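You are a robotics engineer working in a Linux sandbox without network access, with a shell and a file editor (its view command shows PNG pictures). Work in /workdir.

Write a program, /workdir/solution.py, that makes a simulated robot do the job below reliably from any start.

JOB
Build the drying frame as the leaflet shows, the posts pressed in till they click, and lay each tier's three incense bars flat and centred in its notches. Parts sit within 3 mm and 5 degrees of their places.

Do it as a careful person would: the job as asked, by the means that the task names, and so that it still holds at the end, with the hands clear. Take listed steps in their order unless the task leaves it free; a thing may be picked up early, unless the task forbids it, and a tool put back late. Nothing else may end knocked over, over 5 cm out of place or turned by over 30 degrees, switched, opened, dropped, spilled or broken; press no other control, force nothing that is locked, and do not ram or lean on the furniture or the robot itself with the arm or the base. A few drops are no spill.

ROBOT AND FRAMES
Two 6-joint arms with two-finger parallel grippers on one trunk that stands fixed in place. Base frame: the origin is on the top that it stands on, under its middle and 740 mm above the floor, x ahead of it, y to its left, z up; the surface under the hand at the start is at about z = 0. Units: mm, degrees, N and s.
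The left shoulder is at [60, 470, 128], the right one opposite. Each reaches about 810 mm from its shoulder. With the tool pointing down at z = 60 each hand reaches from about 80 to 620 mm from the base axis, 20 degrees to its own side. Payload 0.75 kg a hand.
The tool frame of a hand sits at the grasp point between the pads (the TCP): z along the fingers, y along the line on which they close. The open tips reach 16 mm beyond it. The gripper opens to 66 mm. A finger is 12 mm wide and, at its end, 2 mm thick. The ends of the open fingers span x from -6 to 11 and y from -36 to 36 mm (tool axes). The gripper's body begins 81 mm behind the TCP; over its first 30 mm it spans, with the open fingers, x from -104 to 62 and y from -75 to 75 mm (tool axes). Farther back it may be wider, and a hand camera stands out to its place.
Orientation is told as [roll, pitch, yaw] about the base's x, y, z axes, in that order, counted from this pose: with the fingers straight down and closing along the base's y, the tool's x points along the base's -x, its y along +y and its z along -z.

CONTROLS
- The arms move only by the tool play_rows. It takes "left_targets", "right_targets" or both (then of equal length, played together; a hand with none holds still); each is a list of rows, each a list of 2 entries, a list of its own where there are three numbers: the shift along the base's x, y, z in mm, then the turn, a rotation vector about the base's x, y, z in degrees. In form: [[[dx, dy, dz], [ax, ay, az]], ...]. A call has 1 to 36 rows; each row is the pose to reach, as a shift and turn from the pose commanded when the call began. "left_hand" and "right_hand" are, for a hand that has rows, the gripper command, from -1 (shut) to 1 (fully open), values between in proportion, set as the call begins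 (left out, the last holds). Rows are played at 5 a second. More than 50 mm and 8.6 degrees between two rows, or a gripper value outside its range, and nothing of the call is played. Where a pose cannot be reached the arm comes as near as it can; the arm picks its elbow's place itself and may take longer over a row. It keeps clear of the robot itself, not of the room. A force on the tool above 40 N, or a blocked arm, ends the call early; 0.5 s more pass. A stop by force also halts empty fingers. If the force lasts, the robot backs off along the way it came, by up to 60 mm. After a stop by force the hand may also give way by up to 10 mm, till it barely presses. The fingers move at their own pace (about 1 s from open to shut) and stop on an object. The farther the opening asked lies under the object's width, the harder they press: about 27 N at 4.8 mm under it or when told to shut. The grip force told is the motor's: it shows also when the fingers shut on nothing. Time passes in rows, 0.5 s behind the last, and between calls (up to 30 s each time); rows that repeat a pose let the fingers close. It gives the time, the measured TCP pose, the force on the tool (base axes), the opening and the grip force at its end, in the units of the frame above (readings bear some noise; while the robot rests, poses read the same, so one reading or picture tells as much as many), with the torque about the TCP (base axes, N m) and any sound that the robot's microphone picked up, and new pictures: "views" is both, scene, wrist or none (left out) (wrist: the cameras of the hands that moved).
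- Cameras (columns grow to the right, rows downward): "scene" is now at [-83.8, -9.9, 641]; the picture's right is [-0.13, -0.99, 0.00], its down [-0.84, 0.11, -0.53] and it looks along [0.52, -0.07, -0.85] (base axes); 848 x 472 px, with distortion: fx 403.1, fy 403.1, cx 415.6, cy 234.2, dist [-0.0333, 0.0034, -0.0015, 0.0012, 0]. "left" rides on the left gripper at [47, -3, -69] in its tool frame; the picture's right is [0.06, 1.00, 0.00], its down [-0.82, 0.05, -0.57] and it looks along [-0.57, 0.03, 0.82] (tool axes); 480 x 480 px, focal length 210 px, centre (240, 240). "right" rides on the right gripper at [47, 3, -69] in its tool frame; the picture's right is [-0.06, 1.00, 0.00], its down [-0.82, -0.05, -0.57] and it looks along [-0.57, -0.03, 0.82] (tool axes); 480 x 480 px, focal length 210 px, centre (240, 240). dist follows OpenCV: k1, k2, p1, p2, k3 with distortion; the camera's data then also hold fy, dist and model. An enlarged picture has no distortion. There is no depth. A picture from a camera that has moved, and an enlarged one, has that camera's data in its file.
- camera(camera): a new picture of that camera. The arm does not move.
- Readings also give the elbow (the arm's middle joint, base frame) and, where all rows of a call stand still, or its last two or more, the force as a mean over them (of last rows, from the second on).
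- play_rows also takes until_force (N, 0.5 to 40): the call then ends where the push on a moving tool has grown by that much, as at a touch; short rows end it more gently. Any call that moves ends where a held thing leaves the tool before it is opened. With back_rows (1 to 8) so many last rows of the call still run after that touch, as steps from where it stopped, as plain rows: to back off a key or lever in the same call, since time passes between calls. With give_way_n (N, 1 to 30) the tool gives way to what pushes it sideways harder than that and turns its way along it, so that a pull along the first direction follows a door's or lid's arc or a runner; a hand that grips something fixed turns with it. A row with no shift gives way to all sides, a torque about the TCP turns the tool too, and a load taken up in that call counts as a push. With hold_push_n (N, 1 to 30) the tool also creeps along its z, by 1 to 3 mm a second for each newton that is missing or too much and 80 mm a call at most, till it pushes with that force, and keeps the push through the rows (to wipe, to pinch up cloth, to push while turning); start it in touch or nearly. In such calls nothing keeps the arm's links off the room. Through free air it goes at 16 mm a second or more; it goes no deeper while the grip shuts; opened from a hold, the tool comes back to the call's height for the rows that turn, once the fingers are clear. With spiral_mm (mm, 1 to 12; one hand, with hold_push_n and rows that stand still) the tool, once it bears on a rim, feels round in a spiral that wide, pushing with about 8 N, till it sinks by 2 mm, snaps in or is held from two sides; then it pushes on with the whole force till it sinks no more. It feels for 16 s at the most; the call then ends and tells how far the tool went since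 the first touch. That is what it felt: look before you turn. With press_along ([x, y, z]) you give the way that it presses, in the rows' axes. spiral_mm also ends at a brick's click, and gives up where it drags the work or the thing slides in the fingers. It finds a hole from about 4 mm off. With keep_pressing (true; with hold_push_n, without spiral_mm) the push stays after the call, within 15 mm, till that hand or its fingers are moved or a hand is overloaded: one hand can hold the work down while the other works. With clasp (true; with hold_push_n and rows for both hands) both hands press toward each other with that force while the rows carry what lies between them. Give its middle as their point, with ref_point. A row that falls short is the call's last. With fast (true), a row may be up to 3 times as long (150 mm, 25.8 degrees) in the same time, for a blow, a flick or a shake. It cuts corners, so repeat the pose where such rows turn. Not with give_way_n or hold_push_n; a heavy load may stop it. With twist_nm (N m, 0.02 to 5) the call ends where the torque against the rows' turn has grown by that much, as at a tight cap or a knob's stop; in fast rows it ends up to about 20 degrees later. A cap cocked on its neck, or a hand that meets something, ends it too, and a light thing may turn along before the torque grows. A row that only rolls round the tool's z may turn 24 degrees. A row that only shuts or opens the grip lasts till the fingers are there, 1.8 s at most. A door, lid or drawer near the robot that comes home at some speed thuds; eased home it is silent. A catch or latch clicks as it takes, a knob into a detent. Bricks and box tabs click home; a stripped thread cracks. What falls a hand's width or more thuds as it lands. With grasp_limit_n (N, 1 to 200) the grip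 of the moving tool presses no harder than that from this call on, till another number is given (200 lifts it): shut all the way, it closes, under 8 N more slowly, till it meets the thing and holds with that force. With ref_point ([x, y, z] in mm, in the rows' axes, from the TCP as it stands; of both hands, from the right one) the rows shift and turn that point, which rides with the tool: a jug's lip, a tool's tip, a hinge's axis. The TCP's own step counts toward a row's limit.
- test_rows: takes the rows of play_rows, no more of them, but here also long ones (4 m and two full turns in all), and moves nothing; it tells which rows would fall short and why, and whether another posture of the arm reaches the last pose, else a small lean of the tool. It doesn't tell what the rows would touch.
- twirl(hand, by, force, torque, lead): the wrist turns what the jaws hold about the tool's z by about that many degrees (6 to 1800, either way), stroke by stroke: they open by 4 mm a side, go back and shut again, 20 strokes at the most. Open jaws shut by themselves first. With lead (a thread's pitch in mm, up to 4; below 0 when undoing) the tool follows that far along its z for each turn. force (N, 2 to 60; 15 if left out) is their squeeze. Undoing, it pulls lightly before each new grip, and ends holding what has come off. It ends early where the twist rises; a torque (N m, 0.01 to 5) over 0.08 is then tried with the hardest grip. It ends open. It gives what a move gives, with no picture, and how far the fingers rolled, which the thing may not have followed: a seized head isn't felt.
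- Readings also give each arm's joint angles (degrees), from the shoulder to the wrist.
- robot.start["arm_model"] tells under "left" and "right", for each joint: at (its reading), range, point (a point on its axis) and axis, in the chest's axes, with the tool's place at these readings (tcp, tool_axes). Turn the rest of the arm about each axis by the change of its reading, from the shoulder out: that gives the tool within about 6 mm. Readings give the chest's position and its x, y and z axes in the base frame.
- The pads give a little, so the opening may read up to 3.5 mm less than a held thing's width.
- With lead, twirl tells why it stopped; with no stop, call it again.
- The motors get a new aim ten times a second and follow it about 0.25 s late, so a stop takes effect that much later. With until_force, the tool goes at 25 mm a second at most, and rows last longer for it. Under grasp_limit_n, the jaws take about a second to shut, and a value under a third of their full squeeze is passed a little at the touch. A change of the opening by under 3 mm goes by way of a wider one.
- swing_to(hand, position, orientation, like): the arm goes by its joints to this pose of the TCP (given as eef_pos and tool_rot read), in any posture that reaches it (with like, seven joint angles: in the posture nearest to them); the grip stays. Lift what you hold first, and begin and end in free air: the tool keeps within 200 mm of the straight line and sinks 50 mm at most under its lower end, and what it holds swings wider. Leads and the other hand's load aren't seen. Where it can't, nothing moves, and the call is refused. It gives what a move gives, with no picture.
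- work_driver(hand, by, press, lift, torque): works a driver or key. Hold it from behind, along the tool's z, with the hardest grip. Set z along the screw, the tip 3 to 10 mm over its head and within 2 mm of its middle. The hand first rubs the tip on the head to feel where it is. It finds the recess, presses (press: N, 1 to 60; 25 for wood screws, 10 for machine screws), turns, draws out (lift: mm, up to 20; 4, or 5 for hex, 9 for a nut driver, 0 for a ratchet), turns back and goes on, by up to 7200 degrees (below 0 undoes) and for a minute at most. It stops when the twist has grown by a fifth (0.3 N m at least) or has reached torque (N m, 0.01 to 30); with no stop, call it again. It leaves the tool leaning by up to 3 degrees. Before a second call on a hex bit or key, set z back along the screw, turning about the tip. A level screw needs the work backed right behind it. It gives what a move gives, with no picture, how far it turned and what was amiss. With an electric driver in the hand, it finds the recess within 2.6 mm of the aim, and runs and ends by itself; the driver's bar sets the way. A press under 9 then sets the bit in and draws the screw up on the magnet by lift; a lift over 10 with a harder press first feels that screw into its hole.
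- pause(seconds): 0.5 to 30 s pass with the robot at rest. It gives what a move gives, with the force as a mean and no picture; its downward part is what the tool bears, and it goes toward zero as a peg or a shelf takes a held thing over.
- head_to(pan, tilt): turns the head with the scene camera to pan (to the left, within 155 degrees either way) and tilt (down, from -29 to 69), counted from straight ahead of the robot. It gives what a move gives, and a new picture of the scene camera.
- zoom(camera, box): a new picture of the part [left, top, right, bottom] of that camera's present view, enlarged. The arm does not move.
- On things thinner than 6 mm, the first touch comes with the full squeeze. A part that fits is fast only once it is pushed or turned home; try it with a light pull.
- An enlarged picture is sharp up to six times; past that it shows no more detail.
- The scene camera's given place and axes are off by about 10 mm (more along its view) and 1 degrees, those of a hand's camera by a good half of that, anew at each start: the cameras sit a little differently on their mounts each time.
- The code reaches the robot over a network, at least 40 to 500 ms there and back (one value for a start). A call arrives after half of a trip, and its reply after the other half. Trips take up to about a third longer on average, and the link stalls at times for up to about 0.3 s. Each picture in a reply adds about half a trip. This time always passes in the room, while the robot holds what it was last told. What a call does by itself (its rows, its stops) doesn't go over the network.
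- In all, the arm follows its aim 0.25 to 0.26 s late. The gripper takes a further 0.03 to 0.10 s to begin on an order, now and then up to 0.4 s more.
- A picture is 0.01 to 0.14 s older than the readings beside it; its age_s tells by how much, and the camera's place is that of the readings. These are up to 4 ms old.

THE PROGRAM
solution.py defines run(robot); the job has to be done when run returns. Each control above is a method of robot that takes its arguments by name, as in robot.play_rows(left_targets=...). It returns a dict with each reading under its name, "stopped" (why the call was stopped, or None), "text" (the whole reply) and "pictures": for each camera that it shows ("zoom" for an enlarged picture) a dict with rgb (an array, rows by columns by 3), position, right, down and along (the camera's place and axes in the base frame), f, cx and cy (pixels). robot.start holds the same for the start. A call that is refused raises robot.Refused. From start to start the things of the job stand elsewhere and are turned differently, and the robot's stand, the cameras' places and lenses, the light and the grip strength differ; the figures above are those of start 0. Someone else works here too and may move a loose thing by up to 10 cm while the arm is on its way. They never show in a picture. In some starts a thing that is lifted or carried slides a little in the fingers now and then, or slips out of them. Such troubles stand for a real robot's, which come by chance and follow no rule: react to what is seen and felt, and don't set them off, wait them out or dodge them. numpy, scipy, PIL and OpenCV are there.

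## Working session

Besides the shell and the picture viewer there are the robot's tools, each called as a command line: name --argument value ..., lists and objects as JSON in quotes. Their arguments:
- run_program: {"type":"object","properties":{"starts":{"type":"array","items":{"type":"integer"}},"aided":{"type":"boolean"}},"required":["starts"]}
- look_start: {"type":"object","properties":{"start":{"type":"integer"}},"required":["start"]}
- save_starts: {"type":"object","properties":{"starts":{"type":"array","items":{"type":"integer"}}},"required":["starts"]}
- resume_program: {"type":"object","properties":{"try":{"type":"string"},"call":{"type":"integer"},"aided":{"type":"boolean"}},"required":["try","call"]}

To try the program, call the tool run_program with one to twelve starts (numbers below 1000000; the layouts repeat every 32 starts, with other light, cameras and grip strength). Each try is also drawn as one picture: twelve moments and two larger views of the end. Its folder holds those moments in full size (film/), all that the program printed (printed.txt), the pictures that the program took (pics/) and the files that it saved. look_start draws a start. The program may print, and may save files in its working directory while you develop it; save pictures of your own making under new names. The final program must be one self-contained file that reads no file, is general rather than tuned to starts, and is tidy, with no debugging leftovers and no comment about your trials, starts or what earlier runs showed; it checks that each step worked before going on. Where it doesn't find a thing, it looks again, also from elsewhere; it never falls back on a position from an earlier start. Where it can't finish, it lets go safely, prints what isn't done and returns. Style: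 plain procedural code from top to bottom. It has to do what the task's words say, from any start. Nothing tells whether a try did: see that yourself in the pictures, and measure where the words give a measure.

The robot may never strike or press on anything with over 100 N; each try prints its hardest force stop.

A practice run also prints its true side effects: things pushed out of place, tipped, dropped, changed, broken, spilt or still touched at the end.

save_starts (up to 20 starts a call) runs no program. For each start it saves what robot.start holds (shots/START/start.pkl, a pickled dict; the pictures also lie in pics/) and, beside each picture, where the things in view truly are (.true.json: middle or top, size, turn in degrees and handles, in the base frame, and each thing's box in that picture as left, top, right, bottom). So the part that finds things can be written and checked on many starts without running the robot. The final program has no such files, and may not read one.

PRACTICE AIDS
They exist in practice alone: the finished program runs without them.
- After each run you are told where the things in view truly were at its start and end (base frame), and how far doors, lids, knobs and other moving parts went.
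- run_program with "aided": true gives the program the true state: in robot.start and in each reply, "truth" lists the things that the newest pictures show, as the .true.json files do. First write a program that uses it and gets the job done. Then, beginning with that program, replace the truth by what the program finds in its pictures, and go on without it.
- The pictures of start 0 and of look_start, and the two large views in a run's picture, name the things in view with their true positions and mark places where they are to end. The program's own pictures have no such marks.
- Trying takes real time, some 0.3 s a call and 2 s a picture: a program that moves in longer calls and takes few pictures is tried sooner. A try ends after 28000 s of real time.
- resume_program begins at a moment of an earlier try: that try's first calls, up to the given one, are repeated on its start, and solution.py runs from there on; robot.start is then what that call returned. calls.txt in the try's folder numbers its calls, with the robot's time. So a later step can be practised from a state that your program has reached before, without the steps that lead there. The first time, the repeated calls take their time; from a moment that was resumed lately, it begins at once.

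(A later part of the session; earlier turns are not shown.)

```bash
cd /workdir; cat src/f_find.py src/g_plan.py
```

```text
# ---------------------------------------------------------------- finding the things

NEEDED = {"base": 1, "holder": 1, "post": 4, "rail": 6, "green": 3, "red": 3, "yellow": 3}
HOLDER_SEATS = [shift(x, 0, 51) @ turn("y", -90) for x in (-69.75, -23.25, 23.25, 69.75)]
CELL = 3.5
PLAN = np.stack(np.meshgrid(np.arange(-190, 820, CELL), np.arange(-680, 680, CELL), indexing="ij"), -1)


def things_of(kind):
    return [thing for thing in world.things if thing.kind == kind]


def parts_of(things):
    return [(SHAPES[thing.kind], thing.pose) for thing in things]


def without(things, *left_out):
    return [thing for thing in things if not any(thing is other for other in left_out)]


def corners_of(part, pose):
    return carry(pose, CORNERS * part.size / 2)


def level_doubt(pose, slide, spin, rise=0.0, tilt=0.0):
    """A doubt given along the table's axes, turned into the frame of the pose."""
    return np.kron(np.eye(2), pose[:3, :3].T) * [slide, slide, rise, tilt, tilt, spin]


def levelled(view, found, model):
    """The pose found, slid along the line of sight to the height of the model pose and given its tilt."""
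    eye = view.eye.pose[:3, 3]
    ray = found[:3, 3] - eye
    pose = turn("z", gap(model, found)[5]) @ model
    pose[:3, 3] = eye + ray * (model[2, 3] - eye[2]) / ray[2]
    return pose


def from_above(view, mask, height, outside=0.0):
    """A mask of the picture as it lies on the plan of the table, at that height."""
    pixels = project(view, np.dstack([PLAN, np.full(PLAN.shape[:2], height)])).astype(np.float32)
    return cv2.remap(mask.astype(np.float32), pixels, None, cv2.INTER_LINEAR, borderValue=outside)


def covered_by(view, parts):
    mask = np.zeros(view.size[::-1], np.uint8)
    for part, pose in parts:
        corners = corners_of(part, pose)
        if ((corners - view.eye.pose[:3, 3]) @ view.eye.pose[:3, 2]).min() > 5:
            cv2.fillConvexPoly(mask, cv2.convexHull(project(view, corners).round().astype(np.int32)), 1)
    return cv2.dilate(mask, np.ones((3, 3))) > 0


def filled(view, part, pose, others):
    """How much of the part's length has its colour in the picture, and how much of that length is in sight."""
    spine = carry(pose, np.outer(np.linspace(-0.46, 0.46, 24), [part.size[0], 0, 0]))
    pixels = project(view, spine)[None]
    free = ((pixels[0] > 0) & (pixels[0] < view.size - 1)).all(1)
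    free &= ~hidden(view.eye.pose[:3, 3], spine, blocks_of(parts_of(others)))
    free &= colour_at(view, view.layers, COLOURS.index("robot"), pixels)[0] < 0.5
    own = colour_at(view, view.layers, COLOURS.index(part.colour), pixels)[0] > 0.4
    return own[free].sum() / max(free.sum(), 1), free.mean()


def likely_places(view, part, roll, count):
    """The poses on the table where the most unexplained colour lies in the shape of the part."""
    length, width, height = np.abs(turn("x", roll)[:3, :3] @ part.size)
    known = covered_by(view, parts_of(world.things))
    own = from_above(view, view.masks[part.colour] & ~known, height / 2) * world.table
    unseen = from_above(view, view.masks["robot"] | known, height / 2, outside=1) * world.table
    near = cv2.dilate(own, np.ones((15, 15))) > 0.5
    cells = np.argwhere(near & (own + unseen > 0.5))
    cells = cells[::len(cells) // 5000 + 1]
    if not len(cells):
        return []
    along, across = (np.linspace(-1, 1, int(side / 14) + 2) for side in (length, width))
    inside = np.array([(u * (length / 2 - 4), v * (width / 2 - 4)) for u in along for v in across])
    around = np.array([(u, v) for u in along for v in (-1, 1)] + [(u, v * 0.5) for u in (-1, 1) for v in across])
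    around = around * (np.array([length, width]) / 2 + height / 2 + 5)

    def mean_over(image, points, angle):
        return sample(image, (cells[:, None] + points @ turn("z", angle)[:2, :2].T / CELL)[..., ::-1]).mean(1)

    angles, evidence = np.arange(0, 180, 4), own + 0.3 * unseen
    scores = np.array([mean_over(evidence, inside, angle) - mean_over(own, around, angle) for angle in angles])
    best, angles, points, places = scores.max(0), angles[scores.argmax(0)], PLAN[tuple(cells.T)], []
    while len(places) < count and best.max() > 0.42:
        top = np.argmax(best)
        level = turn("z", angles[top])
        places.append(shift(*points[top], height / 2) @ level @ turn("x", roll))
        best[(np.abs((points - points[top]) @ level[:2, :2]) < [0.8 * length, width]).all(1)] = 0
    return places


def test_place(view, kind, pose, doubt, others):
    """Fits a thing near a pose. Its score is high only if both its edges and its colour are there."""
    body = guess(pose, doubt, [(SHAPES[kind], np.eye(4))])
    fit([view], [body], parts_of(others))
    colour, body.in_sight = filled(view, SHAPES[kind], body.pose, others)
    body.score = body.match[0] * colour ** 2
    return body


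def overlaps(kind, pose):
    """Whether a thing in this pose would lie within a known one."""
    spine = carry(pose, np.outer(np.linspace(-0.45, 0.45, 25), [SHAPES[kind].size[0], 0, 0]))
    return any((np.abs(carry(inv(thing.pose), spine)) < SHAPES[thing.kind].size / 2).all(1).mean() > 0.25
               for thing in world.things)


def add_thing(kind, pose):
    world.things.append(Record(kind=kind, pose=pose, slot=None))


def lacking(kind):
    return NEEDED[kind] - len(things_of(kind))


def find_seated_posts(view):
    for pose in [holder.pose @ seat for holder in things_of("holder") for seat in HOLDER_SEATS]:
        if lacking("post") and not overlaps("post", pose):
            body = test_place(view, "post", pose, level_doubt(pose, 2, 0, 0.5, 1), world.things)
            dbg("seat", body.pose[:3, 3], body.match, body.score, body.in_sight)  #D
            if body.score > 0.3:
                add_thing("post", body.pose)


def find_lying(view, kind):
    for pose in likely_places(view, SHAPES[kind], 0, lacking(kind) + 3) if lacking(kind) else []:
        if lacking(kind) and not overlaps(kind, pose):
            body = test_place(view, kind, pose, level_doubt(pose, 5, 3, 8, 0.5), world.things)
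            dbg("place", kind, body.pose[:3, 3], heading(body.pose), body.match, body.score, body.in_sight)  #D
            if body.score > 0.5:
                add_thing(kind, levelled(view, body.pose, pose))


def find_missing(view):
    """Adds the things that the view shows and that are not known yet."""
    find_lying(view, "base")
    find_lying(view, "holder")
    find_seated_posts(view)
    for kind in ("rail", *TIERS):
        find_lying(view, kind)


def find_table(view):
    """Measures the blue table top; the walls stand at its far and right edges."""
    blue = PLAN[cv2.morphologyEx(from_above(view, view.masks["table"], 0), cv2.MORPH_OPEN, np.ones((9, 9))) > 0.5]
    if len(blue) < 5000:
        raise Trouble("the table is not in sight")
    low, high = np.percentile(blue, [0.1, 99.9], axis=0)
    world.far, world.right = high[0], min(low[1], -585)
    world.table = ((PLAN > low) & (PLAN < high)).all(-1).astype(np.float32)


def find_leaflet(view):
    """The foot of the leaflet, which leans against the far wall behind the base: x and both ends in y."""
    x, y = world.base.pose[:2, 3]
    paper = from_above(view, ~np.any(list(view.masks.values()), 0), 0)
    paper = cv2.morphologyEx(paper, cv2.MORPH_OPEN, np.ones((3, 3))) > 0.5
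    cells = PLAN[paper & (PLAN[..., 0] > x + 95) & (PLAN[..., 0] < world.far - 100) & (np.abs(PLAN[..., 1] - y) < 330)]
    if len(cells) < 300:
        return world.far - 205, y - 270, y + 270
    foot = np.percentile(cells[:, 0], 1)
    low, high = np.percentile(cells[cells[:, 0] < foot + 45, 1], [1, 99])
    return foot - 3, min(low - 8, high - 420), max(high + 8, low + 420)


# ---------------------------------------------------------------- keeping clear of things

FAR_ENOUGH, TRAVEL_ROOM, WORK_ROOM = 30.0, 20.0, 3.0
# Slices of a finger: x range, thickness, z range.
FINGER = [(-4, 10, 3.7, 10, 16), (-6, 11, 6, 5, 10), (-8, 12, 8.2, 0, 5), (-13, 14, 12.5, -10, 0),
          (-22, 20, 18, -30, -10), (-32, 28, 26, -81, -30)]
# Boxes of the arm: the frame they ride on and two opposite corners.
ARM_BOXES = [(1, (-25, -36, 130), (75, 36, 315)), (2, (-30, -30, 0), (30, 30, 285)),
             (6, (-116, -24, -140), (-28, 24, -81)), (6, (-28, -76, -111), (28, 76, -81)),
             (6, (28, -13, -111), (63, 13, -68)), (6, (-38, -38, -228), (38, 38, -111))]


def box(low, high, pose=np.eye(4)):
    low, high = np.array(low, float), np.array(high, float)
    return pose @ shift(*(low + high) / 2), np.abs(high - low) / 2


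def arm_boxes(arm, path, width, load=None):
    """The arm's boxes all along a path; load is a held (shape, pose in the tool frame)."""
    frames = links(arm, np.atleast_2d(path))
    boxes = [(frame, *box(low, high)) for frame, low, high in ARM_BOXES]
    boxes += [(6, *box((x0, side * width / 2, z0), (x1, side * (width / 2 + thick), z1)))
              for side in (-1, 1) for x0, x1, thick, z0, z1 in FINGER]
    if load:
        boxes.append((6, load[1], load[0].size / 2))
    return np.stack([frames[frame] @ pose for frame, pose, _ in boxes], 1), np.array([half for *_, half in boxes])


def obstacles(arm, *left_out, extra=()):
    """All the boxes that this arm has to keep clear of."""
    foot, low, high = world.leaflet
    boxes = [box((-400, -900, -50), (900, 900, -1.5)), box((world.far, -900, 0), (1200, 900, 900)),
             box((-400, -1000, 0), (900, world.right, 900)),
             box((0, low, 0), (80, high, 320), shift(foot) @ turn("y", 29)),
             box((-36, -36, 0), (36, 36, 800)), box((-52, -52, 0), (52, 52, 20))]
    for each in world.arms:
        x, y, z = each.shoulder
        boxes += [box((x - 92, y - 92, 0), (x + 92, y + 92, 25)), box((x - 58, y - 58, 0), (x + 58, y + 58, z + 35))]
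        if each is not arm:
            poses, halves = arm_boxes(each, each.rest, 66)
            boxes += zip(poses[0], halves)
    boxes += [(pose, part.size / 2) for part, pose in parts_of(without(world.things, arm.load, *left_out) + list(extra))]
    return np.array([pose for pose, _ in boxes]), np.array([half for _, half in boxes])


def separation(pose_a, half_a, pose_b, half_b):
    """For pairs of boxes: the widest gap between them along any of their separating axes."""
    a, b = np.swapaxes(pose_a[:, :3, :3], 1, 2), np.swapaxes(pose_b[:, :3, :3], 1, 2)
    axes = unit(np.concatenate([a, b, np.cross(a[:, :, None], b[:, None]).reshape(-1, 9, 3) + 1e-6], 1))
    spans = np.abs(axes @ pose_a[:, :3, :3]) @ half_a[..., None] + np.abs(axes @ pose_b[:, :3, :3]) @ half_b[..., None]
    return (np.abs(axes @ (pose_b[:, :3, 3:] - pose_a[:, :3, 3:])) - spans).max((1, 2))


def room_at(arm, postures, width, around, load=None):
    """The room that the arm has in each of these postures; below zero where it cannot be."""
    postures = np.atleast_2d(postures)
    possible = ((postures > JOINT_LOW) & (postures < JOINT_HIGH)).all(1)
    rooms = np.full(len(postures), -1.0)
    if not possible.any():
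        return rooms
    poses, halves = arm_boxes(arm, postures[possible], width, load)
    room = np.full(len(poses), FAR_ENOUGH)
    spans, other_spans = ((np.abs(p[..., :3, :3]) @ h[..., None])[..., 0] for p, h in ((poses, halves), around))
    apart = np.abs(poses[:, :, None, :3, 3] - around[0][:, :3, 3]) - spans[:, :, None] - other_spans
    point, own, other = np.nonzero(apart.max(-1) < FAR_ENOUGH)
    np.minimum.at(room, point, separation(poses[point, own], halves[own], around[0][other], around[1][other]))
    point, link, own = np.array(np.meshgrid(range(len(poses)), [0, 1], [2, 3, len(halves) - 1])).reshape(3, -1)
    np.minimum.at(room, point, 3 * separation(poses[point, link], halves[link], poses[point, own], halves[own]))
    rooms[possible] = room
    return rooms


def room_along(arm, path, width, around, load=None):
    """The room at each point of a path; there is none where the joints would have to jump."""
    smooth = np.r_[True, np.abs(np.diff(path, axis=0)).max(1) < 25]
    return np.where(smooth, room_at(arm, path, width, around, load), -1.0)


def way_out(arm, pose, width, around, load=None):
    """The shortest straight path from a tool pose into the open, or None."""
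    here = joints_for(arm, pose)
    least = min(WORK_ROOM, room_at(arm, here, width, around, load)[0] - 0.3)
    home, up = unit((arm.shoulder - pose[:3, 3]) * [1, 1, 0]), np.array([0, 0, 1.0])
    paths = []
    for way in unit([up, -pose[:3, 2], up + 0.5 * home, up + 1.5 * home, 0.3 * up + home]):
        path = tool_line(arm, pose, shift(*200 * way) @ pose)
        room = room_along(arm, path, width, around, load)
        ends = np.flatnonzero((room > TRAVEL_ROOM + 2) & (np.minimum.accumulate(room) > max(least, 0)))
        if len(ends):
            paths.append(path[:ends[0] + 1])
            if ends[0] < 5:
                break
    return min(paths, key=len) if paths else None


def way_between(arm, start, end, width, around, load=None):
    """A path through the open between two joint positions: direct, or else by way of one or two others."""
    def free(one, other):
        return room_along(arm, joint_line(one, other), width, around, load).min() >= least

    least = min(TRAVEL_ROOM, room_at(arm, start, width, around, load)[0] - 1)
    if free(start, end):
        return joint_line(start, end)
    random = np.random.default_rng(0)
    vias = start + (end - start) * random.uniform(0, 1, (600, 1))
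    vias += (random.normal(size=(600, 6)) * [20, 20, 25, 25, 30, 40] - [0, 15, 0, 0, 0, 0]) * random.uniform(0.2, 1.5, (600, 1))
    vias = list(vias[room_at(arm, vias, width, around, load) >= FAR_ENOUGH])
    weights = np.array([2, 2, 1.5, 1, 1, 0.7])
    vias.sort(key=lambda via: norm((via - start) * weights) + norm((via - end) * weights))
    firsts, lasts = [], []
    for via in vias:
        firsts += [via] if free(start, via) else []
        lasts += [via] if free(via, end) else []
        for first, last in [(a, b) for a in firsts for b in lasts if a is via or b is via][::-1][:12]:
            if free(first, last):
                return np.vstack([joint_line(start, first), joint_line(first, last), joint_line(last, end)])
    raise Trouble("there is no free way for the arm")


def load_of(arm):
    return (SHAPES[arm.load.kind], arm.in_hand) if arm.load else None


def run_path(arm, path, step=30.0):
    """Follows a path that should be free, and makes sure that the arm has got to its end."""
    stopped = follow(arm, path, step)
    if stopped:
        raise Trouble(f"the {arm.name} arm was stopped: {stopped}")
    if norm(gap(tool(arm), tool_at(arm, path[-1]))[:3]) > 15:
        raise Trouble(f"the {arm.name} arm fell short")


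def go_to(arm, pose):
    """Takes the tool out into the open, across, and in to the pose."""
    width, around, load = opening(arm), obstacles(arm), load_of(arm)
    leave, enter = (way_out(arm, end, width, around, load) for end in (tool(arm), pose))
    if leave is None:
        leave = tool_line(arm, tool(arm), shift(z=40) @ tool(arm))
        leave = np.vstack([joints(arm), leave[~np.isnan(leave).any(1)]])
    if enter is None:
        raise Trouble("there is no free way to that place")
    across = way_between(arm, leave[-1], enter[-1], width, around, load)
    arm.parked = False
    if len(leave) > 3:
        run_path(arm, leave, 14)
    else:
        across = np.vstack([leave, across])
    if len(enter) > 3:
        run_path(arm, across)
        run_path(arm, enter[::-1], 14)
    else:
        run_path(arm, np.vstack([across, enter[::-1]]))


def park(*arms):
    for arm in arms:
        if not arm.parked:
            go_to(arm, tool_at(arm, arm.rest))
            arm.parked = True


def go_straight(arm, pose, step=12.0, free=True):
    """Moves the tool along a straight line. Returns by how much the pads miss their goal."""
    path = tool_line(arm, tool(arm), pose)
    if np.isnan(path).any():
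        raise Trouble("the place is out of reach")
    stopped = follow(arm, path, step, free)
    if stopped:
        raise Trouble(f"the {arm.name} arm was stopped: {stopped}")
    return (carry(tool(arm), [PAD]) - carry(pose, [PAD]))[0]


def settle(arm, pose, points, within):
    """Brings the tool to a nearby pose, till the points that it carries are that close to their goals."""
    for _ in range(5):
        miss = carry(tool(arm), points) - carry(pose, points)
        dbg("settle", gap(pose, tool(arm)))  #D
        if norm(miss * [1, 1, 0.5], axis=1).max() < within:
            return
        go_straight(arm, pose)
```

```bash
cd /workdir; cat src/h_cal.py src/i_grip.py
```

```text
# ---------------------------------------------------------------- calibration

# The unknowns: for each arm six joint offsets and six of its camera's mount, then x, y and turn of the base.
CALIBRATION_DOUBT = np.array(2 * [2, 1.5, 1.5, 3, 2, 2.5, 4, 4, 4, 0.4, 0.4, 0.4] + [25, 25, 2.5])


def built_mount(arm):
    side = -SIDES[arm.name]
    return shift(47, 2.8 * side, -67.8) @ turn("z", 3.45 * side) @ turn("y", -35.1) @ turn("z", 90)


def calibrated(values, arm, base):
    """The joint offsets, camera mount and base pose that these values stand for."""
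    own = values[:12] if arm is world.arms[0] else values[12:24]
    return own[:6], built_mount(arm) @ pose_of(own[6:]), base @ pose_of([*values[24:26], 0, 0, 0, values[26]])


def expected_eye(values, shot, base):
    """Where the camera of a shot should be, seen from the tool or from the base."""
    offsets, mount, base = calibrated(values, shot.arm, base)
    return mount if shot.joints is None else inv(base) @ tool_at(shot.arm, shot.joints + offsets) @ mount


def eye_slopes(values, shot, base):
    eye = expected_eye(values, shot, base)
    return eye, np.array([six_of(inv(eye) @ expected_eye(values + 0.01 * step, shot, base)) / 0.01
                          for step in np.eye(len(values))]).T


def measure_eye(shot, values, spread, base):
    """Finds the camera's pose in a shot, starting from what is known so far."""
    eye, slopes = eye_slopes(values, shot, base)
    doubt = np.linalg.cholesky(1.5 * slopes @ spread @ slopes.T + np.diag([2, 2, 2, 0.3, 0.3, 0.3]) ** 2)
    shot.view.eye = guess(eye, doubt)
    body = guess(np.eye(4), np.zeros(6), [(shot.part, np.eye(4))])
    certainty = fit([shot.view], [body])[6:, 6:] - 0.999 * np.eye(6)
    play_in_joints = [0.3, 0.3, 0.3, 0.05, 0.05, 0.05] if shot.joints is None else [0.7, 0.7, 0.7, 0.12, 0.12, 0.12]
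    shot.weight = inv(2 * doubt @ inv(certainty) @ doubt.T + np.diag(play_in_joints) ** 2)
    shot.eye, shot.good = shot.view.eye.pose, body.match[0] > 0.6 and body.shown[0] > 25
    dbg("eye", shot.arm.name, shot.joints is None, six_of(inv(eye) @ shot.eye), body.match, body.shown)  #D
    shot.body = body  #D


def solve_calibration(values, shots, base):
    for _ in range(2):
        certainty = np.diag(CALIBRATION_DOUBT ** -2)
        pull = -certainty @ values
        for shot in [shot for shot in shots if shot.good]:
            eye, slopes = eye_slopes(values, shot, base)
            miss = six_of(inv(eye) @ shot.eye)
            weight = shot.weight / (1 + (len(shots) > 6) * (miss @ shot.weight @ miss) / 40)
            certainty += slopes.T @ weight @ slopes
            pull += slopes.T @ weight @ miss
        values = values + np.linalg.solve(certainty, pull)
    return values, inv(certainty)


def viewpoints(arm, count):
    """Tool poses from which the hand's camera sees the base, as different in their joints as can be."""
    random, around, choices = np.random.default_rng(1), obstacles(arm), []
    inward = -45 * SIDES[arm.name]
    for _ in range(400):
        pose = (turn("z", inward + random.uniform(-70, 70)) @ turn("y", -random.uniform(0, 50))
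                @ turn("z", random.choice([0, 180, 180]) + random.uniform(-50, 50)) @ DOWN)
        sight = (pose @ arm.mount)[:3, :3] @ unit([0, -0.35, 1])
        pose[:3, 3] = world.base.pose[:3, 3] - random.uniform(230, 300) * sight - pose[:3, :3] @ arm.mount[:3, 3]
        q = joints_for(arm, pose)
        if sight[2] < -0.7 and q[2] > 35 and q[4] > 25 and abs(q[5]) < 150 and pose[2, 3] > 150:
            wobbles = [joints_for(arm, shift(*25 * way) @ pose) for way in ([0, 0, -1] * np.ones(3), np.eye(3)[0])]
            if room_at(arm, [q] + wobbles, 66, around).min() >= FAR_ENOUGH:
                choices.append(q)
    chosen = choices[:1]
    while 0 < len(chosen) < min(count, len(choices)):
        chosen.append(max(choices, key=lambda q: min(norm((q - other) * [2, 2, 1, 1, 1, 0.6]) for other in chosen)))
    return [tool_at(arm, q) for q in sorted(chosen, key=lambda q: q[5] * SIDES[arm.name])]


def calibrate_arms():
    """Shows each hand's camera the base from many sides and solves for the true joints, mounts and base."""
    base, shots = world.base.pose, []
    values, spread = np.zeros(27), np.diag(CALIBRATION_DOUBT ** 2)
    for arm in world.arms:
        for number, pose in enumerate(viewpoints(arm, 7)):
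            go_to(arm, pose)
            set_grip(arm, (66, 30)[number % 2])
            view = hand_view(arm)
            for q, part in ((None, finger_shape(opening(arm))), (read_joints(arm), SHAPES["base"])):
                shots.append(Record(arm=arm, view=view, joints=q, part=part))
                measure_eye(shots[-1], values, spread, base)
            values, spread = solve_calibration(values, shots, base)
            arm.offsets, arm.mount, _ = calibrated(values, arm, base)
        park(arm)
    for shot in shots:
        measure_eye(shot, values, spread, base)
    values, spread = solve_calibration(values, shots, base)
    for arm in world.arms:
        arm.offsets, arm.mount, world.base.pose = calibrated(values, arm, base)
        if sum(shot.good for shot in shots if shot.arm is arm and shot.joints is not None) < 4:
            raise Trouble(f"the {arm.name} camera does not find the base")
    dbg("calibration", values, np.sqrt(np.diag(spread)), "base", world.base.pose[:3, 3], heading(world.base.pose))  #D
    world.shots = shots  #D


def calibrate_scene(doubt):
    """Finds the scene camera's true pose from an enlarged picture of the base."""
    view = scene_view(corners_of(SHAPES["base"], world.base.pose) + CORNERS * [30, 30, 0], doubt)
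    body = test_place(view, "base", world.base.pose, np.zeros(6), without(world.things, world.base))
    dbg("scene camera", six_of(inv(view.eye.first) @ view.eye.pose), body.match)  #D
    if body.match[0] < 0.6:
        raise Trouble("the base is not where it was")
    correction = inv(view.eye.first) @ view.eye.pose
    world.scene_error = world.scene_error @ correction
    world.scene.eye = guess(world.scene.eye.pose @ correction, np.zeros(6))


# ---------------------------------------------------------------- choosing how to hold a part

PAD = np.array([3.5, 0.0, 12.0])
TIP_CORNERS = np.array([[-4.0, 0, 16], [10, 0, 16]])
POST_DEPTH, HOVER = 14.0, 45.0
STANDING = turn("y", -90)
# Where to hold a lying part: how far from its middle, how high the finger tips are, and at what cost.
RAIL_HOLDS = [(17, 7, 0), (17, 14, 0.7), (50, 12, 3)]
BAR_HOLDS = [(4, 2, 0), (16, 2, 0.3), (28, 2, 1)]


def slots_of(kind, tier=0):
    """The places of a tier's parts, in the frame of the base."""
    if kind == "post":
        return [shift(x, y, 12 - POST_DEPTH + POST_LENGTH / 2) @ STANDING for x, y in HOLES]
    if kind == "rail":
        return [shift(0, y, 26 + 28 * tier) for y in (-HOLE_Y, HOLE_Y)]
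    return [shift(x, 0, 32.5 + 28 * tier) @ turn("z", 90) for x in NOTCHES]


def entry_height(kind, slot):
    """How far above its place a part begins to engage."""
    if kind == "rail":
        return 12 - POST_DEPTH + POST_LENGTH - (slot[2, 3] - 14)
    return POST_DEPTH if kind == "post" else 13.0


def twins(kind):
    """The turns that leave a part looking the same."""
    return turn("x", np.arange(0, 360, 15)) if kind == "post" else turn("z", np.array([0, 180]))


def grips_for(kind):
    """Ways to hold a part: the tool's poses in the part's frame, and how awkward each is."""
    grips, costs = [], []
    for lean in np.arange(-75, 76, 7.5):
        hand = turn("y", lean) @ DOWN @ shift(*-PAD)
        if kind == "post":
            choices = [(shift(along) @ inv(STANDING), cost) for along, cost in ((40, 0), (25, 0.5))]
        elif abs(lean) <= 45:
            tips_down = -SHAPES[kind].size[2] / 2 - carry(hand, TIP_CORNERS)[:, 2].min()
            choices = [(shift(side * along, 0, tips_down + rise), cost)
                       for along, rise, cost in (RAIL_HOLDS if kind == "rail" else BAR_HOLDS) for side in (-1, 1)]
        else:
            continue
        grips += [place @ hand for place, _ in choices]
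        costs += [cost + (lean / 35) ** 2 for _, cost in choices]
    return np.array(grips), np.array(costs)


def awkwardness(arm, poses, heights, width, around):
    """The cost of working at each tool pose and at these heights above it; infinite where it can't be done."""
    cost, poses = np.zeros(poses.shape[:-2]).ravel(), poses.reshape(-1, 4, 4)
    for height in heights:
        left = np.flatnonzero(np.isfinite(cost))
        q = joints_for(arm, shift(z=height) @ poses[left])
        room = room_at(arm, q, width, around)
        limits = np.minimum(q - JOINT_LOW, JOINT_HIGH - q)
        strain = (np.c_[(12 - limits) / 6, (45 - q[:, 2]) / 12, (35 - q[:, 4]) / 10].clip(0) ** 2).sum(1)
        strain += ((11 - room).clip(0) / 3) ** 2 * (height > 0)
        fits = (room > 2.5) & (q[:, 4] > 12) & (limits > 3).all(1)
        cost[left] = np.where(fits, np.maximum(cost[left], strain), np.inf)
    sight = (poses @ arm.mount)[:, :3, 2]
    return cost + (1 + sight[:, 2]) * 2


def table_costs(arm, thing, pose, grips, widths):
    """For each grip: its cost at a part in this pose, with the best twin pose and opening for it."""
    poses, here = pose @ twins(thing.kind), Record(kind=thing.kind, pose=pose)
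    widths, around = SHAPES[thing.kind].size[1] + np.array(widths), obstacles(arm, thing, extra=[here])
    costs = np.array([awkwardness(arm, poses[:, None] @ grips, (0, 6, 20, HOVER), width, around)
                      for width in widths]).reshape(-1, len(grips))
    best = costs.argmin(0)
    return Record(cost=costs.min(0), pose=poses[best % len(poses)], width=widths[best // len(poses)])


def slot_costs(arm, thing, slot, grips):
    """For each grip: its cost at the slot, with the best twin of that slot."""
    slots, top = slot @ twins(thing.kind), entry_height(thing.kind, slot) + 15
    costs = awkwardness(arm, world.base.pose @ slots[:, None] @ grips, (0, 6, top / 2, top, top + 10),
                        SHAPES[thing.kind].size[1] + 8, obstacles(arm, thing)).reshape(-1, len(grips))
    return Record(cost=costs.min(0), pose=slots[costs.argmin(0)], in_frame=True)


def best_plan(arm, thing, source, target):
    grips, costs = grips_for(thing.kind)
    total = costs + source.cost + target.cost
    i = total.argmin()
    return Record(cost=total[i], arm=arm, thing=thing, pose=source.pose[i], grip=grips[i], width=source.width[i],
                  goal=target.pose[i], in_frame=hasattr(target, "in_frame"))


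def cheapest(plans):
    return min(plans, key=lambda plan: plan.cost)


def free_spots(thing):
    """Places on the open table between the arms where a part can be laid, the roomiest and nearest first."""
    size = SHAPES[thing.kind].size
    spots = np.array([shift(x, y, size[2] / 2) @ turn("z", angle) for x in range(110, 480, 25)
                      for y in range(-300, 301, 25) for angle in range(0, 180, 30)])
    poses, halves = obstacles(world.arms[0], thing)
    room = np.min([separation(spots, np.tile(size / 2, (len(spots), 1)), np.tile(pose, (len(spots), 1, 1)),
                              np.tile(half, (len(spots), 1))) for pose, half in zip(poses[1:], halves[1:])], 0)
    cost = norm((spots[:, :2, 3] - [180, 0]) * [0.6, 1], axis=1) / 30 - room.clip(0, 40) / 6
    chosen = []
    for i in np.argsort(cost):
        if room[i] > 14 and len(chosen) < 40 and all(np.abs(gap(spots[i], other)).max() > 26 for other in chosen):
            chosen.append(spots[i])
    return chosen


def plan_move(things, slots):
    """How to take one of the things to one of the slots, or else to a spot from where it can get there."""
    grips, _ = grips_for(things[0].kind)
    sources = [(arm, thing, table_costs(arm, thing, thing.pose, grips, (24, 14, 8)))
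               for arm in world.arms for thing in things]
    targets = [(arm, slot_costs(arm, things[0], slot, grips)) for arm in world.arms for slot in slots]
    best = cheapest([best_plan(arm, thing, source, target)
                     for arm, thing, source in sources for placer, target in targets if placer is arm])
    sources = [each for each in sources if np.isfinite(each[2].cost).any()]
    for number, spot in enumerate(free_spots(things[0]) if sources and best.cost > 12 else []):
        stops = {arm.name: table_costs(arm, things[0], spot, grips, (16,)) for arm in world.arms}
        relay = cheapest([best_plan(arm, thing, source, stops[arm.name]) for arm, thing, source in sources])
        relay.cost += 8 + min(best_plan(arm, relay.thing, stops[arm.name], target).cost for arm, target in targets)
        best = cheapest([best, relay])
        if best.cost < 12 + number:
            break
    if not np.isfinite(best.cost):
        raise Trouble(f"no way to bring a {things[0].kind} to its place")
    return best
```

```bash
cd /workdir; cat src/j_hands.py src/z_run.py dev_head.py build.py dev.py rp.py v.py
```

```text
# ---------------------------------------------------------------- picking and placing

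def frame_things():
    return [world.base] + [thing for thing in world.things if thing.slot is not None]


def frame_parts():
    """The frame as far as it is built, in the frame of its base. The bars are too lumpy to go by."""
    return [(SHAPES[thing.kind], inv(world.base.pose) @ thing.pose) for thing in frame_things() if thing.kind not in TIERS]


def move_frame(pose):
    world.base.pose = pose
    for thing in frame_things()[1:]:
        thing.pose = pose @ thing.slot


def look_at(arm, thing):
    """Measures with the hand's camera where a thing lies. Returns how far it is from where it was thought."""
    standing = thing.kind == "post"
    doubt = level_doubt(thing.pose, 5, 0 if standing else 3, 0.5 if thing.kind != "rail" else 1.5, 1.5 if standing else 0.3)
    view = hand_view(arm)
    body = test_place(view, thing.kind, thing.pose, doubt, without(world.things, thing))
    dbg("look", thing.kind, gap(thing.pose, body.pose), body.match, body.shown, body.score, body.in_sight)  #D
    snap("look", [view], [body])  #D
    if body.score < 0.4:
        raise Trouble(f"the {thing.kind} is not where it was")
    moved, thing.pose = norm(body.pose[:3, 3] - thing.pose[:3, 3]), body.pose
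    return moved


def held_guess(arm):
    return guess(tool(arm) @ shift(*PAD), [4, 0.7, 3, 1.2, 4, 1.2], [(SHAPES[arm.load.kind], shift(*-PAD) @ arm.in_hand)])


def take_in(arm, held):
    arm.in_hand = inv(tool(arm)) @ held.pose @ held.parts[0][1]


def holds_load(arm):
    return abs(opening(arm) + 1 - SHAPES[arm.load.kind].size[1]) < 3.5


def pick(plan):
    arm, thing = plan.arm, plan.thing
    thing.pose = plan.pose
    set_grip(arm, plan.width)
    go_to(arm, shift(z=HOVER) @ thing.pose @ plan.grip)
    if look_at(arm, thing) > 6:
        go_straight(arm, shift(z=HOVER) @ thing.pose @ plan.grip)
        look_at(arm, thing)
    target = thing.pose @ plan.grip
    top = corners_of(SHAPES[thing.kind], thing.pose)[:, 2].max()
    settle(arm, shift(z=top + 5 - carry(target, TIP_CORNERS)[:, 2].min()) @ target, [PAD], 1.2)
    miss = go_straight(arm, target, 8, free=False)
    dbg("down", miss)  #D
    if norm(miss) > 4.5:
        raise Trouble(f"the fingers do not get down to the {thing.kind}")
    set_grip(arm, 0, grasp_limit_n=12 if thing.kind in TIERS else 200)
    play(arm, [arm.command] * 3)
    arm.load, arm.in_hand = thing, inv(plan.grip)
    dbg("shut", opening(arm), world.reading[arm.name + "_finger_force"], gap(target, tool(arm)))  #D
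    if not holds_load(arm):
        arm.load = None
        raise Trouble(f"the fingers missed the {thing.kind}")
    go_straight(arm, shift(z=28) @ tool(arm), 8, free=False)
    view, held = hand_view(arm), held_guess(arm)
    fit([view], [held], parts_of(without(world.things, thing)))
    dbg("held", held.doubt @ held.steps, held.match, held.shown, opening(arm))  #D
    snap("held", [view], [held])  #D
    take_in(arm, held)


def aim(arm, slot):
    """Measures how the part sits in the hand and where the frame is, as this arm reckons places.
    Returns the tool pose that puts the part in its slot."""
    part, others = SHAPES[arm.load.kind], parts_of([each for each in without(world.things, arm.load) if each.kind in TIERS])
    hand, held = hand_view(arm), held_guess(arm)
    frame = guess(world.base.pose, [2.5, 2.5, 2, 0.4, 0.4, 0.6], frame_parts())
    fit([hand], [frame, held], others)
    scene = scene_view(np.vstack([corners_of(SHAPES["base"], world.base.pose), corners_of(part, tool(arm) @ arm.in_hand)]),
                       [4, 4, 4, 0.3, 0.3, 0.5])
    fit([scene], [guess(frame.pose, np.zeros(6), frame.parts)], others + [(part, tool(arm) @ arm.in_hand)])
    fit([scene, hand], [frame, held], others, sought=[])
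    dbg("aim frame", frame.doubt @ frame.steps, frame.match, frame.shown, "held", held.doubt @ held.steps, held.match, held.shown)  #D
    snap("aim", [scene, hand], [frame, held])  #D
    if frame.match[0] < 0.5:
        raise Trouble("the frame is not where it was")
    take_in(arm, held)
    return frame.pose @ slot @ inv(arm.in_hand)


def ends_of(arm):
    """The two ends of the held part, in the tool frame."""
    return carry(arm.in_hand, np.outer([-0.45, 0.45], [SHAPES[arm.load.kind].size[0], 0, 0]))


def let_go(arm):
    thing = arm.load
    thing.pose = tool(arm) @ arm.in_hand
    set_grip(arm, SHAPES[thing.kind].size[1] + 8)
    play(arm, [arm.command] * 2)
    arm.load = None


def press_home(arm, goal):
    """Presses the held post into its hole, ever harder, till it clicks."""
    for force in (3, 5, 7, 10, 13, 16):
        if not world.snapped:
            push_down(arm, goal, force)
            dbg("press", force, gap(goal, tool(arm)), world.reading[arm.name + "_force"], world.snapped)  #D
    push_down(arm, tool(arm), 0)
    if not world.snapped:
        raise Trouble("the post does not click")


def place(arm, slot):
    thing = arm.load
    entry = entry_height(thing.kind, slot)
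    go_to(arm, shift(z=entry + 15) @ world.base.pose @ slot @ inv(arm.in_hand))
    for _ in range(3):
        goal = aim(arm, slot)
        above = shift(z=entry + 7) @ goal
        far = norm(carry(above, ends_of(arm)) - carry(tool(arm), ends_of(arm)), axis=1).max() > 3
        settle(arm, above, ends_of(arm), 1.2)
        if not far:
            break
    world.snapped = False
    miss = go_straight(arm, shift(z=entry - 9) @ goal, 5, free=False)
    dbg("entered", miss, world.reading[arm.name + "_force"])  #D
    if miss[2] > 6:
        raise Trouble(f"the {thing.kind} does not go in")
    miss = go_straight(arm, shift(z=-1) @ goal, 10, free=False)
    dbg("seated", miss, world.reading[arm.name + "_force"], world.snapped)  #D
    if thing.kind == "post":
        press_home(arm, goal)
    elif miss[2] > 5:
        raise Trouble(f"the {thing.kind} sticks")
    let_go(arm)
    thing.slot, thing.pose = slot, world.base.pose @ slot


def lay_down(arm, spot):
    goal = spot @ inv(arm.in_hand)
    go_to(arm, shift(z=25) @ goal)
    go_straight(arm, shift(z=-1.5) @ goal, 6, free=False)
    thing = arm.load
    let_go(arm)
    thing.pose = spot


def check_placed(thing):
    view = scene_view(corners_of(SHAPES["base"], shift(z=30) @ world.base.pose) + CORNERS * [0, 0, 50])
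    slot, thing.slot = thing.slot, None
    frame = guess(world.base.pose, [3, 3, 0, 0, 0, 1], frame_parts())
    thing.slot = slot
    body = guess(thing.pose, level_doubt(thing.pose, *{"post": (2, 0, 3, 1), "rail": (1, 0.5, 3, 0.5)}.get(thing.kind, (3, 1, 0.2, 0.2))),
                 [(SHAPES[thing.kind], np.eye(4))])
    fit([view], [frame, body], parts_of([each for each in without(world.things, thing) if each.kind in TIERS]))
    move_frame(frame.pose)
    dbg("placed", thing.kind, gap(thing.pose, body.pose), body.match, body.shown, "frame", frame.doubt @ frame.steps, frame.match)  #D
    snap("placed", [view], [frame, body])  #D


# ---------------------------------------------------------------- the job

def wake_up(robot):
    world.robot, world.reading = robot, robot.start
    world.things, world.balance, world.scene_error, world.snapped = [], {}, np.eye(4), False
    world.arms = [new_arm(name) for name in SIDES]
    for arm in world.arms:
        arm.mount, arm.parked = built_mount(arm), True
        arm.rest = joints_for(arm, shift(290, 400 * SIDES[arm.name], 275) @ DOWN)
        make_view(arm.name, robot.start["pictures"][arm.name], np.eye(4), np.zeros(6))
        run_path(arm, joint_line(joints(arm), arm.rest))
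    aim_head(0, 64)


def get_bearings():
    view = scene_view()
    find_table(view)
    find_missing(view)
    world.base = things_of("base")[0]
    world.base.pose = shift(*world.base.pose[:3, 3]) @ turn("z", (heading(world.base.pose) + 90) % 180 - 90)
    world.leaflet, world.right = find_leaflet(view), max(world.right, -600)
    dbg("room", world.far, world.right, world.leaflet)  #D
    calibrate_arms()
    world.things = [world.base]
    calibrate_scene([12, 12, 15, 1.2, 1.2, 1.2])
    view = scene_view()
    find_table(view)
    world.leaflet = find_leaflet(view)
    dbg("room", world.far, world.right, world.leaflet)  #D
    find_missing(view)


def fill(kind, tier):
    """Brings parts of a kind to all the slots of their tier."""
    while True:
        checkpoint(kind, tier)  #D
        slots = [slot for slot in slots_of(kind, tier)
                 if not any(norm(slot[:3, 3] - thing.slot[:3, 3]) < 1 for thing in frame_things()[1:])]
        if not slots:
            return
        plan = plan_move([thing for thing in things_of(kind) if thing.slot is None], slots[:1] if kind == "post" else slots)
        dbg("plan", kind, plan.arm.name, plan.cost, plan.pose[:3, 3], plan.grip[:3, 3], plan.grip[:3, 2], plan.width, plan.in_frame, plan.goal[:3, 3])  #D
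        pick(plan)
        if plan.in_frame:
            place(plan.arm, plan.goal)
        else:
            lay_down(plan.arm, plan.goal)
        park(plan.arm)
        if plan.in_frame:
            check_placed(plan.thing)


def run(robot):
    if not resumed(robot):  #D
        wake_up(robot)
        get_bearings()
    dbg([(t.kind, t.pose[:2, 3].round().tolist(), round(heading(t.pose))) for t in world.things])  #D
    fill("post", 0)
    for tier, colour in enumerate(TIERS):
        fill("rail", tier)
        fill(colour, tier)
# ---- development harness
import pickle as _pickle, time as _time
np.set_printoptions(precision=2, suppress=True, linewidth=200)
_LOG=[]; _TXT=open('dbg.txt','w') if not globals().get('OFFLINE') else None
def dbg(*a):
    t=world.reading['time_s'] if hasattr(world,'reading') else 0
    s=' '.join(f'{x:.2f}' if isinstance(x,float) else str(x) for x in a)
    if _TXT: _TXT.write(f'[{len(_LOG)} {t}] {s}\n'); _TXT.flush()
    else: print(f'[{len(_LOG)} {t}] {s}')
class _Tap:
    def __init__(s,r):
        s.r=r; s.start=r.start; s.Refused=r.Refused; s.f=open('log.pkl','wb'); s.put('start',{},r.start)
    def put(s,n,k,r):
        r=dict(r); r['pictures']={c:dict(p,rgb=cv2.imencode('.png',p['rgb'],[cv2.IMWRITE_PNG_COMPRESSION,1])[1].tobytes()) for c,p in r.get('pictures',{}).items()}
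        _pickle.dump((n,k,r),s.f); s.f.flush()
    def __getattr__(s,n):
        def call(**k):
            try: r=getattr(s.r,n)(**k)
            except s.Refused as e:
                _LOG.append(n); s.put(n,k,{'refused':str(e)}); dbg('REFUSED',n,str(e)[:300]); raise
            _LOG.append(n); s.put(n,k,r)
            if r.get('stopped'): dbg('STOPPED',r['stopped'])
            if r.get('heard'): dbg('SOUND',r['heard'])
            return r
        return call
def paint(view,bodies,v=0,scale=1):
    im=cv2.resize(view.rgb,None,fx=scale,fy=scale,interpolation=cv2.INTER_CUBIC)
    for b in bodies:
        if v in getattr(b,'dots',{}):
            for u,g in zip(*b.dots[v]):
                u=(u+.5)*scale-.5; cv2.circle(im,(int(u[0]*8),int(u[1]*8)),6,(0,255,0) if g else (255,0,255),-1,cv2.LINE_AA,3)
    return im
def snap(name,views,bodies):
    if globals().get('OFFLINE'): SNAPS.extend(paint(v,bodies,i,1) for i,v in enumerate(views)); return
    for i,v in enumerate(views): cv2.imwrite(f'v{len(_LOG):04d}_{name}{i}.jpg',paint(v,bodies,i,1)[...,::-1],[cv2.IMWRITE_JPEG_QUALITY,92])
SNAPS=[]
def checkpoint(*a):
    if globals().get('OFFLINE'): return
    d={k:v for k,v in world.__dict__.items() if k not in('robot','shots','reading')}
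    d['scene']=Record(**{k:v for k,v in world.scene.__dict__.items() if k in('eye','f','centre','size')})
    _pickle.dump(d,open(f'w{len(_LOG):04d}.pkl','wb'))
def resumed(robot):
    if not globals().get('RESUME'): return False
    world.__dict__.update(_pickle.load(open(RESUME,'rb'))); world.robot=robot; world.reading=robot.start
    _LOG.extend([0]*int(RESUME[-8:-4])); world.reading=robot.pause(seconds=0.5); return True
import sys,glob,re
"""python3 build.py final | dev [extra.py]"""
src=''.join(open(f).read() for f in sorted(glob.glob('src/*.py')))
if sys.argv[1]=='final':
    src=''.join(l for l in src.splitlines(True) if not re.search(r'#D$',l.rstrip()))
else:
    src+='\n'+open('dev_head.py').read()
    if len(sys.argv)>2: src+='\n'+open(sys.argv[2]).read()
    src+='''
_run=run
def run(robot):
    t=_time.time()
    try: _run(_Tap(robot))
    except Exception:
        import traceback; dbg(traceback.format_exc()); print(traceback.format_exc().splitlines()[-1])
    finally: dbg('real',_time.time()-t,'cpu',_time.process_time())
'''
open('solution.py','w').write(src)
import pickle,glob,sys,json
OFFLINE=True
exec(''.join(open(f).read() for f in sorted(glob.glob('/workdir/src/*.py')))+open('/workdir/dev_head.py').read())
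from PIL import Image
def load(d):
    d=sorted(glob.glob(f'/workdir/runs/{d}*'))[0]; f=open(d+'/log.pkl','rb'); out=[]
    while True:
        try: out.append(pickle.load(f))
        except Exception: return out
def unpack(r):
    r=dict(r); r['pictures']={c:dict(p,rgb=cv2.imdecode(np.frombuffer(p['rgb'],np.uint8),1)) for c,p in r.get('pictures',{}).items()}; return r
def sheet(ims,cols,fn='/workdir/tmp/a.png',scale=1):
    ims=[Image.fromarray(i) if isinstance(i,np.ndarray) else i for i in ims]
    w=int(max(i.size[0] for i in ims)*scale);h=int(max(i.size[1] for i in ims)*scale)
    S=Image.new('RGB',(w*cols,h*((len(ims)+cols-1)//cols)))
    for i,im in enumerate(ims): S.paste(im.resize((int(im.size[0]*scale),int(im.size[1]*scale)),Image.LANCZOS),((i%cols)*w,(i//cols)*h))
    S.save(fn)
exec(open('/workdir/dev.py').read())
import os,re
class Fake:
    Refused=Exception
    def __init__(s,L,i): s.L=L; s.i=i
    def __getattr__(s,n):
        def call(**k):
            s.i+=1; assert s.L[s.i][0]==n,(s.L[s.i][0],n,s.i); return unpack(s.L[s.i][2])
        return call
_cache={}
def at(run,call):
    """world as of the last checkpoint before this call; robot replays from call+1"""
    d=sorted(glob.glob(f'/workdir/runs/{run}*'))[0]
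    if run not in _cache: _cache[run]=load(run)
    L=_cache[run]; w=[f for f in sorted(glob.glob(d+'/w*.pkl')) if int(f[-8:-4])<=call][-1]
    world.__dict__.update(pickle.load(open(w,'rb'))); world.robot=Fake(L,call)
    world.reading=[r for n,k,r in L[:call+1] if 'left_eef_pos' in r][-1]
    return L
def lines(run,pat):
    d=sorted(glob.glob(f'/workdir/runs/{run}*'))[0]
    return [(int(l[1:].split()[0]),l.split('] ',1)[1].strip()) for l in open(d+'/dbg.txt') if l[0]=='[' and re.search(pat,l)]
def view_at(run,call):
    L=at(run,call); n,k,r=L[call]; r=unpack(r); c,p=list(r['pictures'].items())[0]
    if c=='zoom': return make_view('scene',p,told_pose(p)@world.scene_error,np.zeros(6)),None
    arm=[a for a in world.arms if a.name==c][0]
    return make_view(c,p,tool(arm)@arm.mount,np.zeros(6)),arm
import sys,glob
from PIL import Image
cols=int(sys.argv[1]); H=int(sys.argv[2]); fs=[f for a in sys.argv[3:] for f in sorted(glob.glob('/workdir/runs/'+a))]
ims=[Image.open(f).convert('RGB') for f in fs]; ims=[i.resize((i.size[0]*H//i.size[1],H),Image.LANCZOS) for i in ims]
rows=[ims[i:i+cols] for i in range(0,len(ims),cols)]
S=Image.new('RGB',(max(sum(i.size[0] for i in r) for r in rows),H*len(rows)))
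for y,r in enumerate(rows):
    x=0
    for i in r: S.paste(i,(x,y*H)); x+=i.size[0]
S.save('/workdir/tmp/a.png'); print([f.split('/')[-1] for f in fs],S.size)
```

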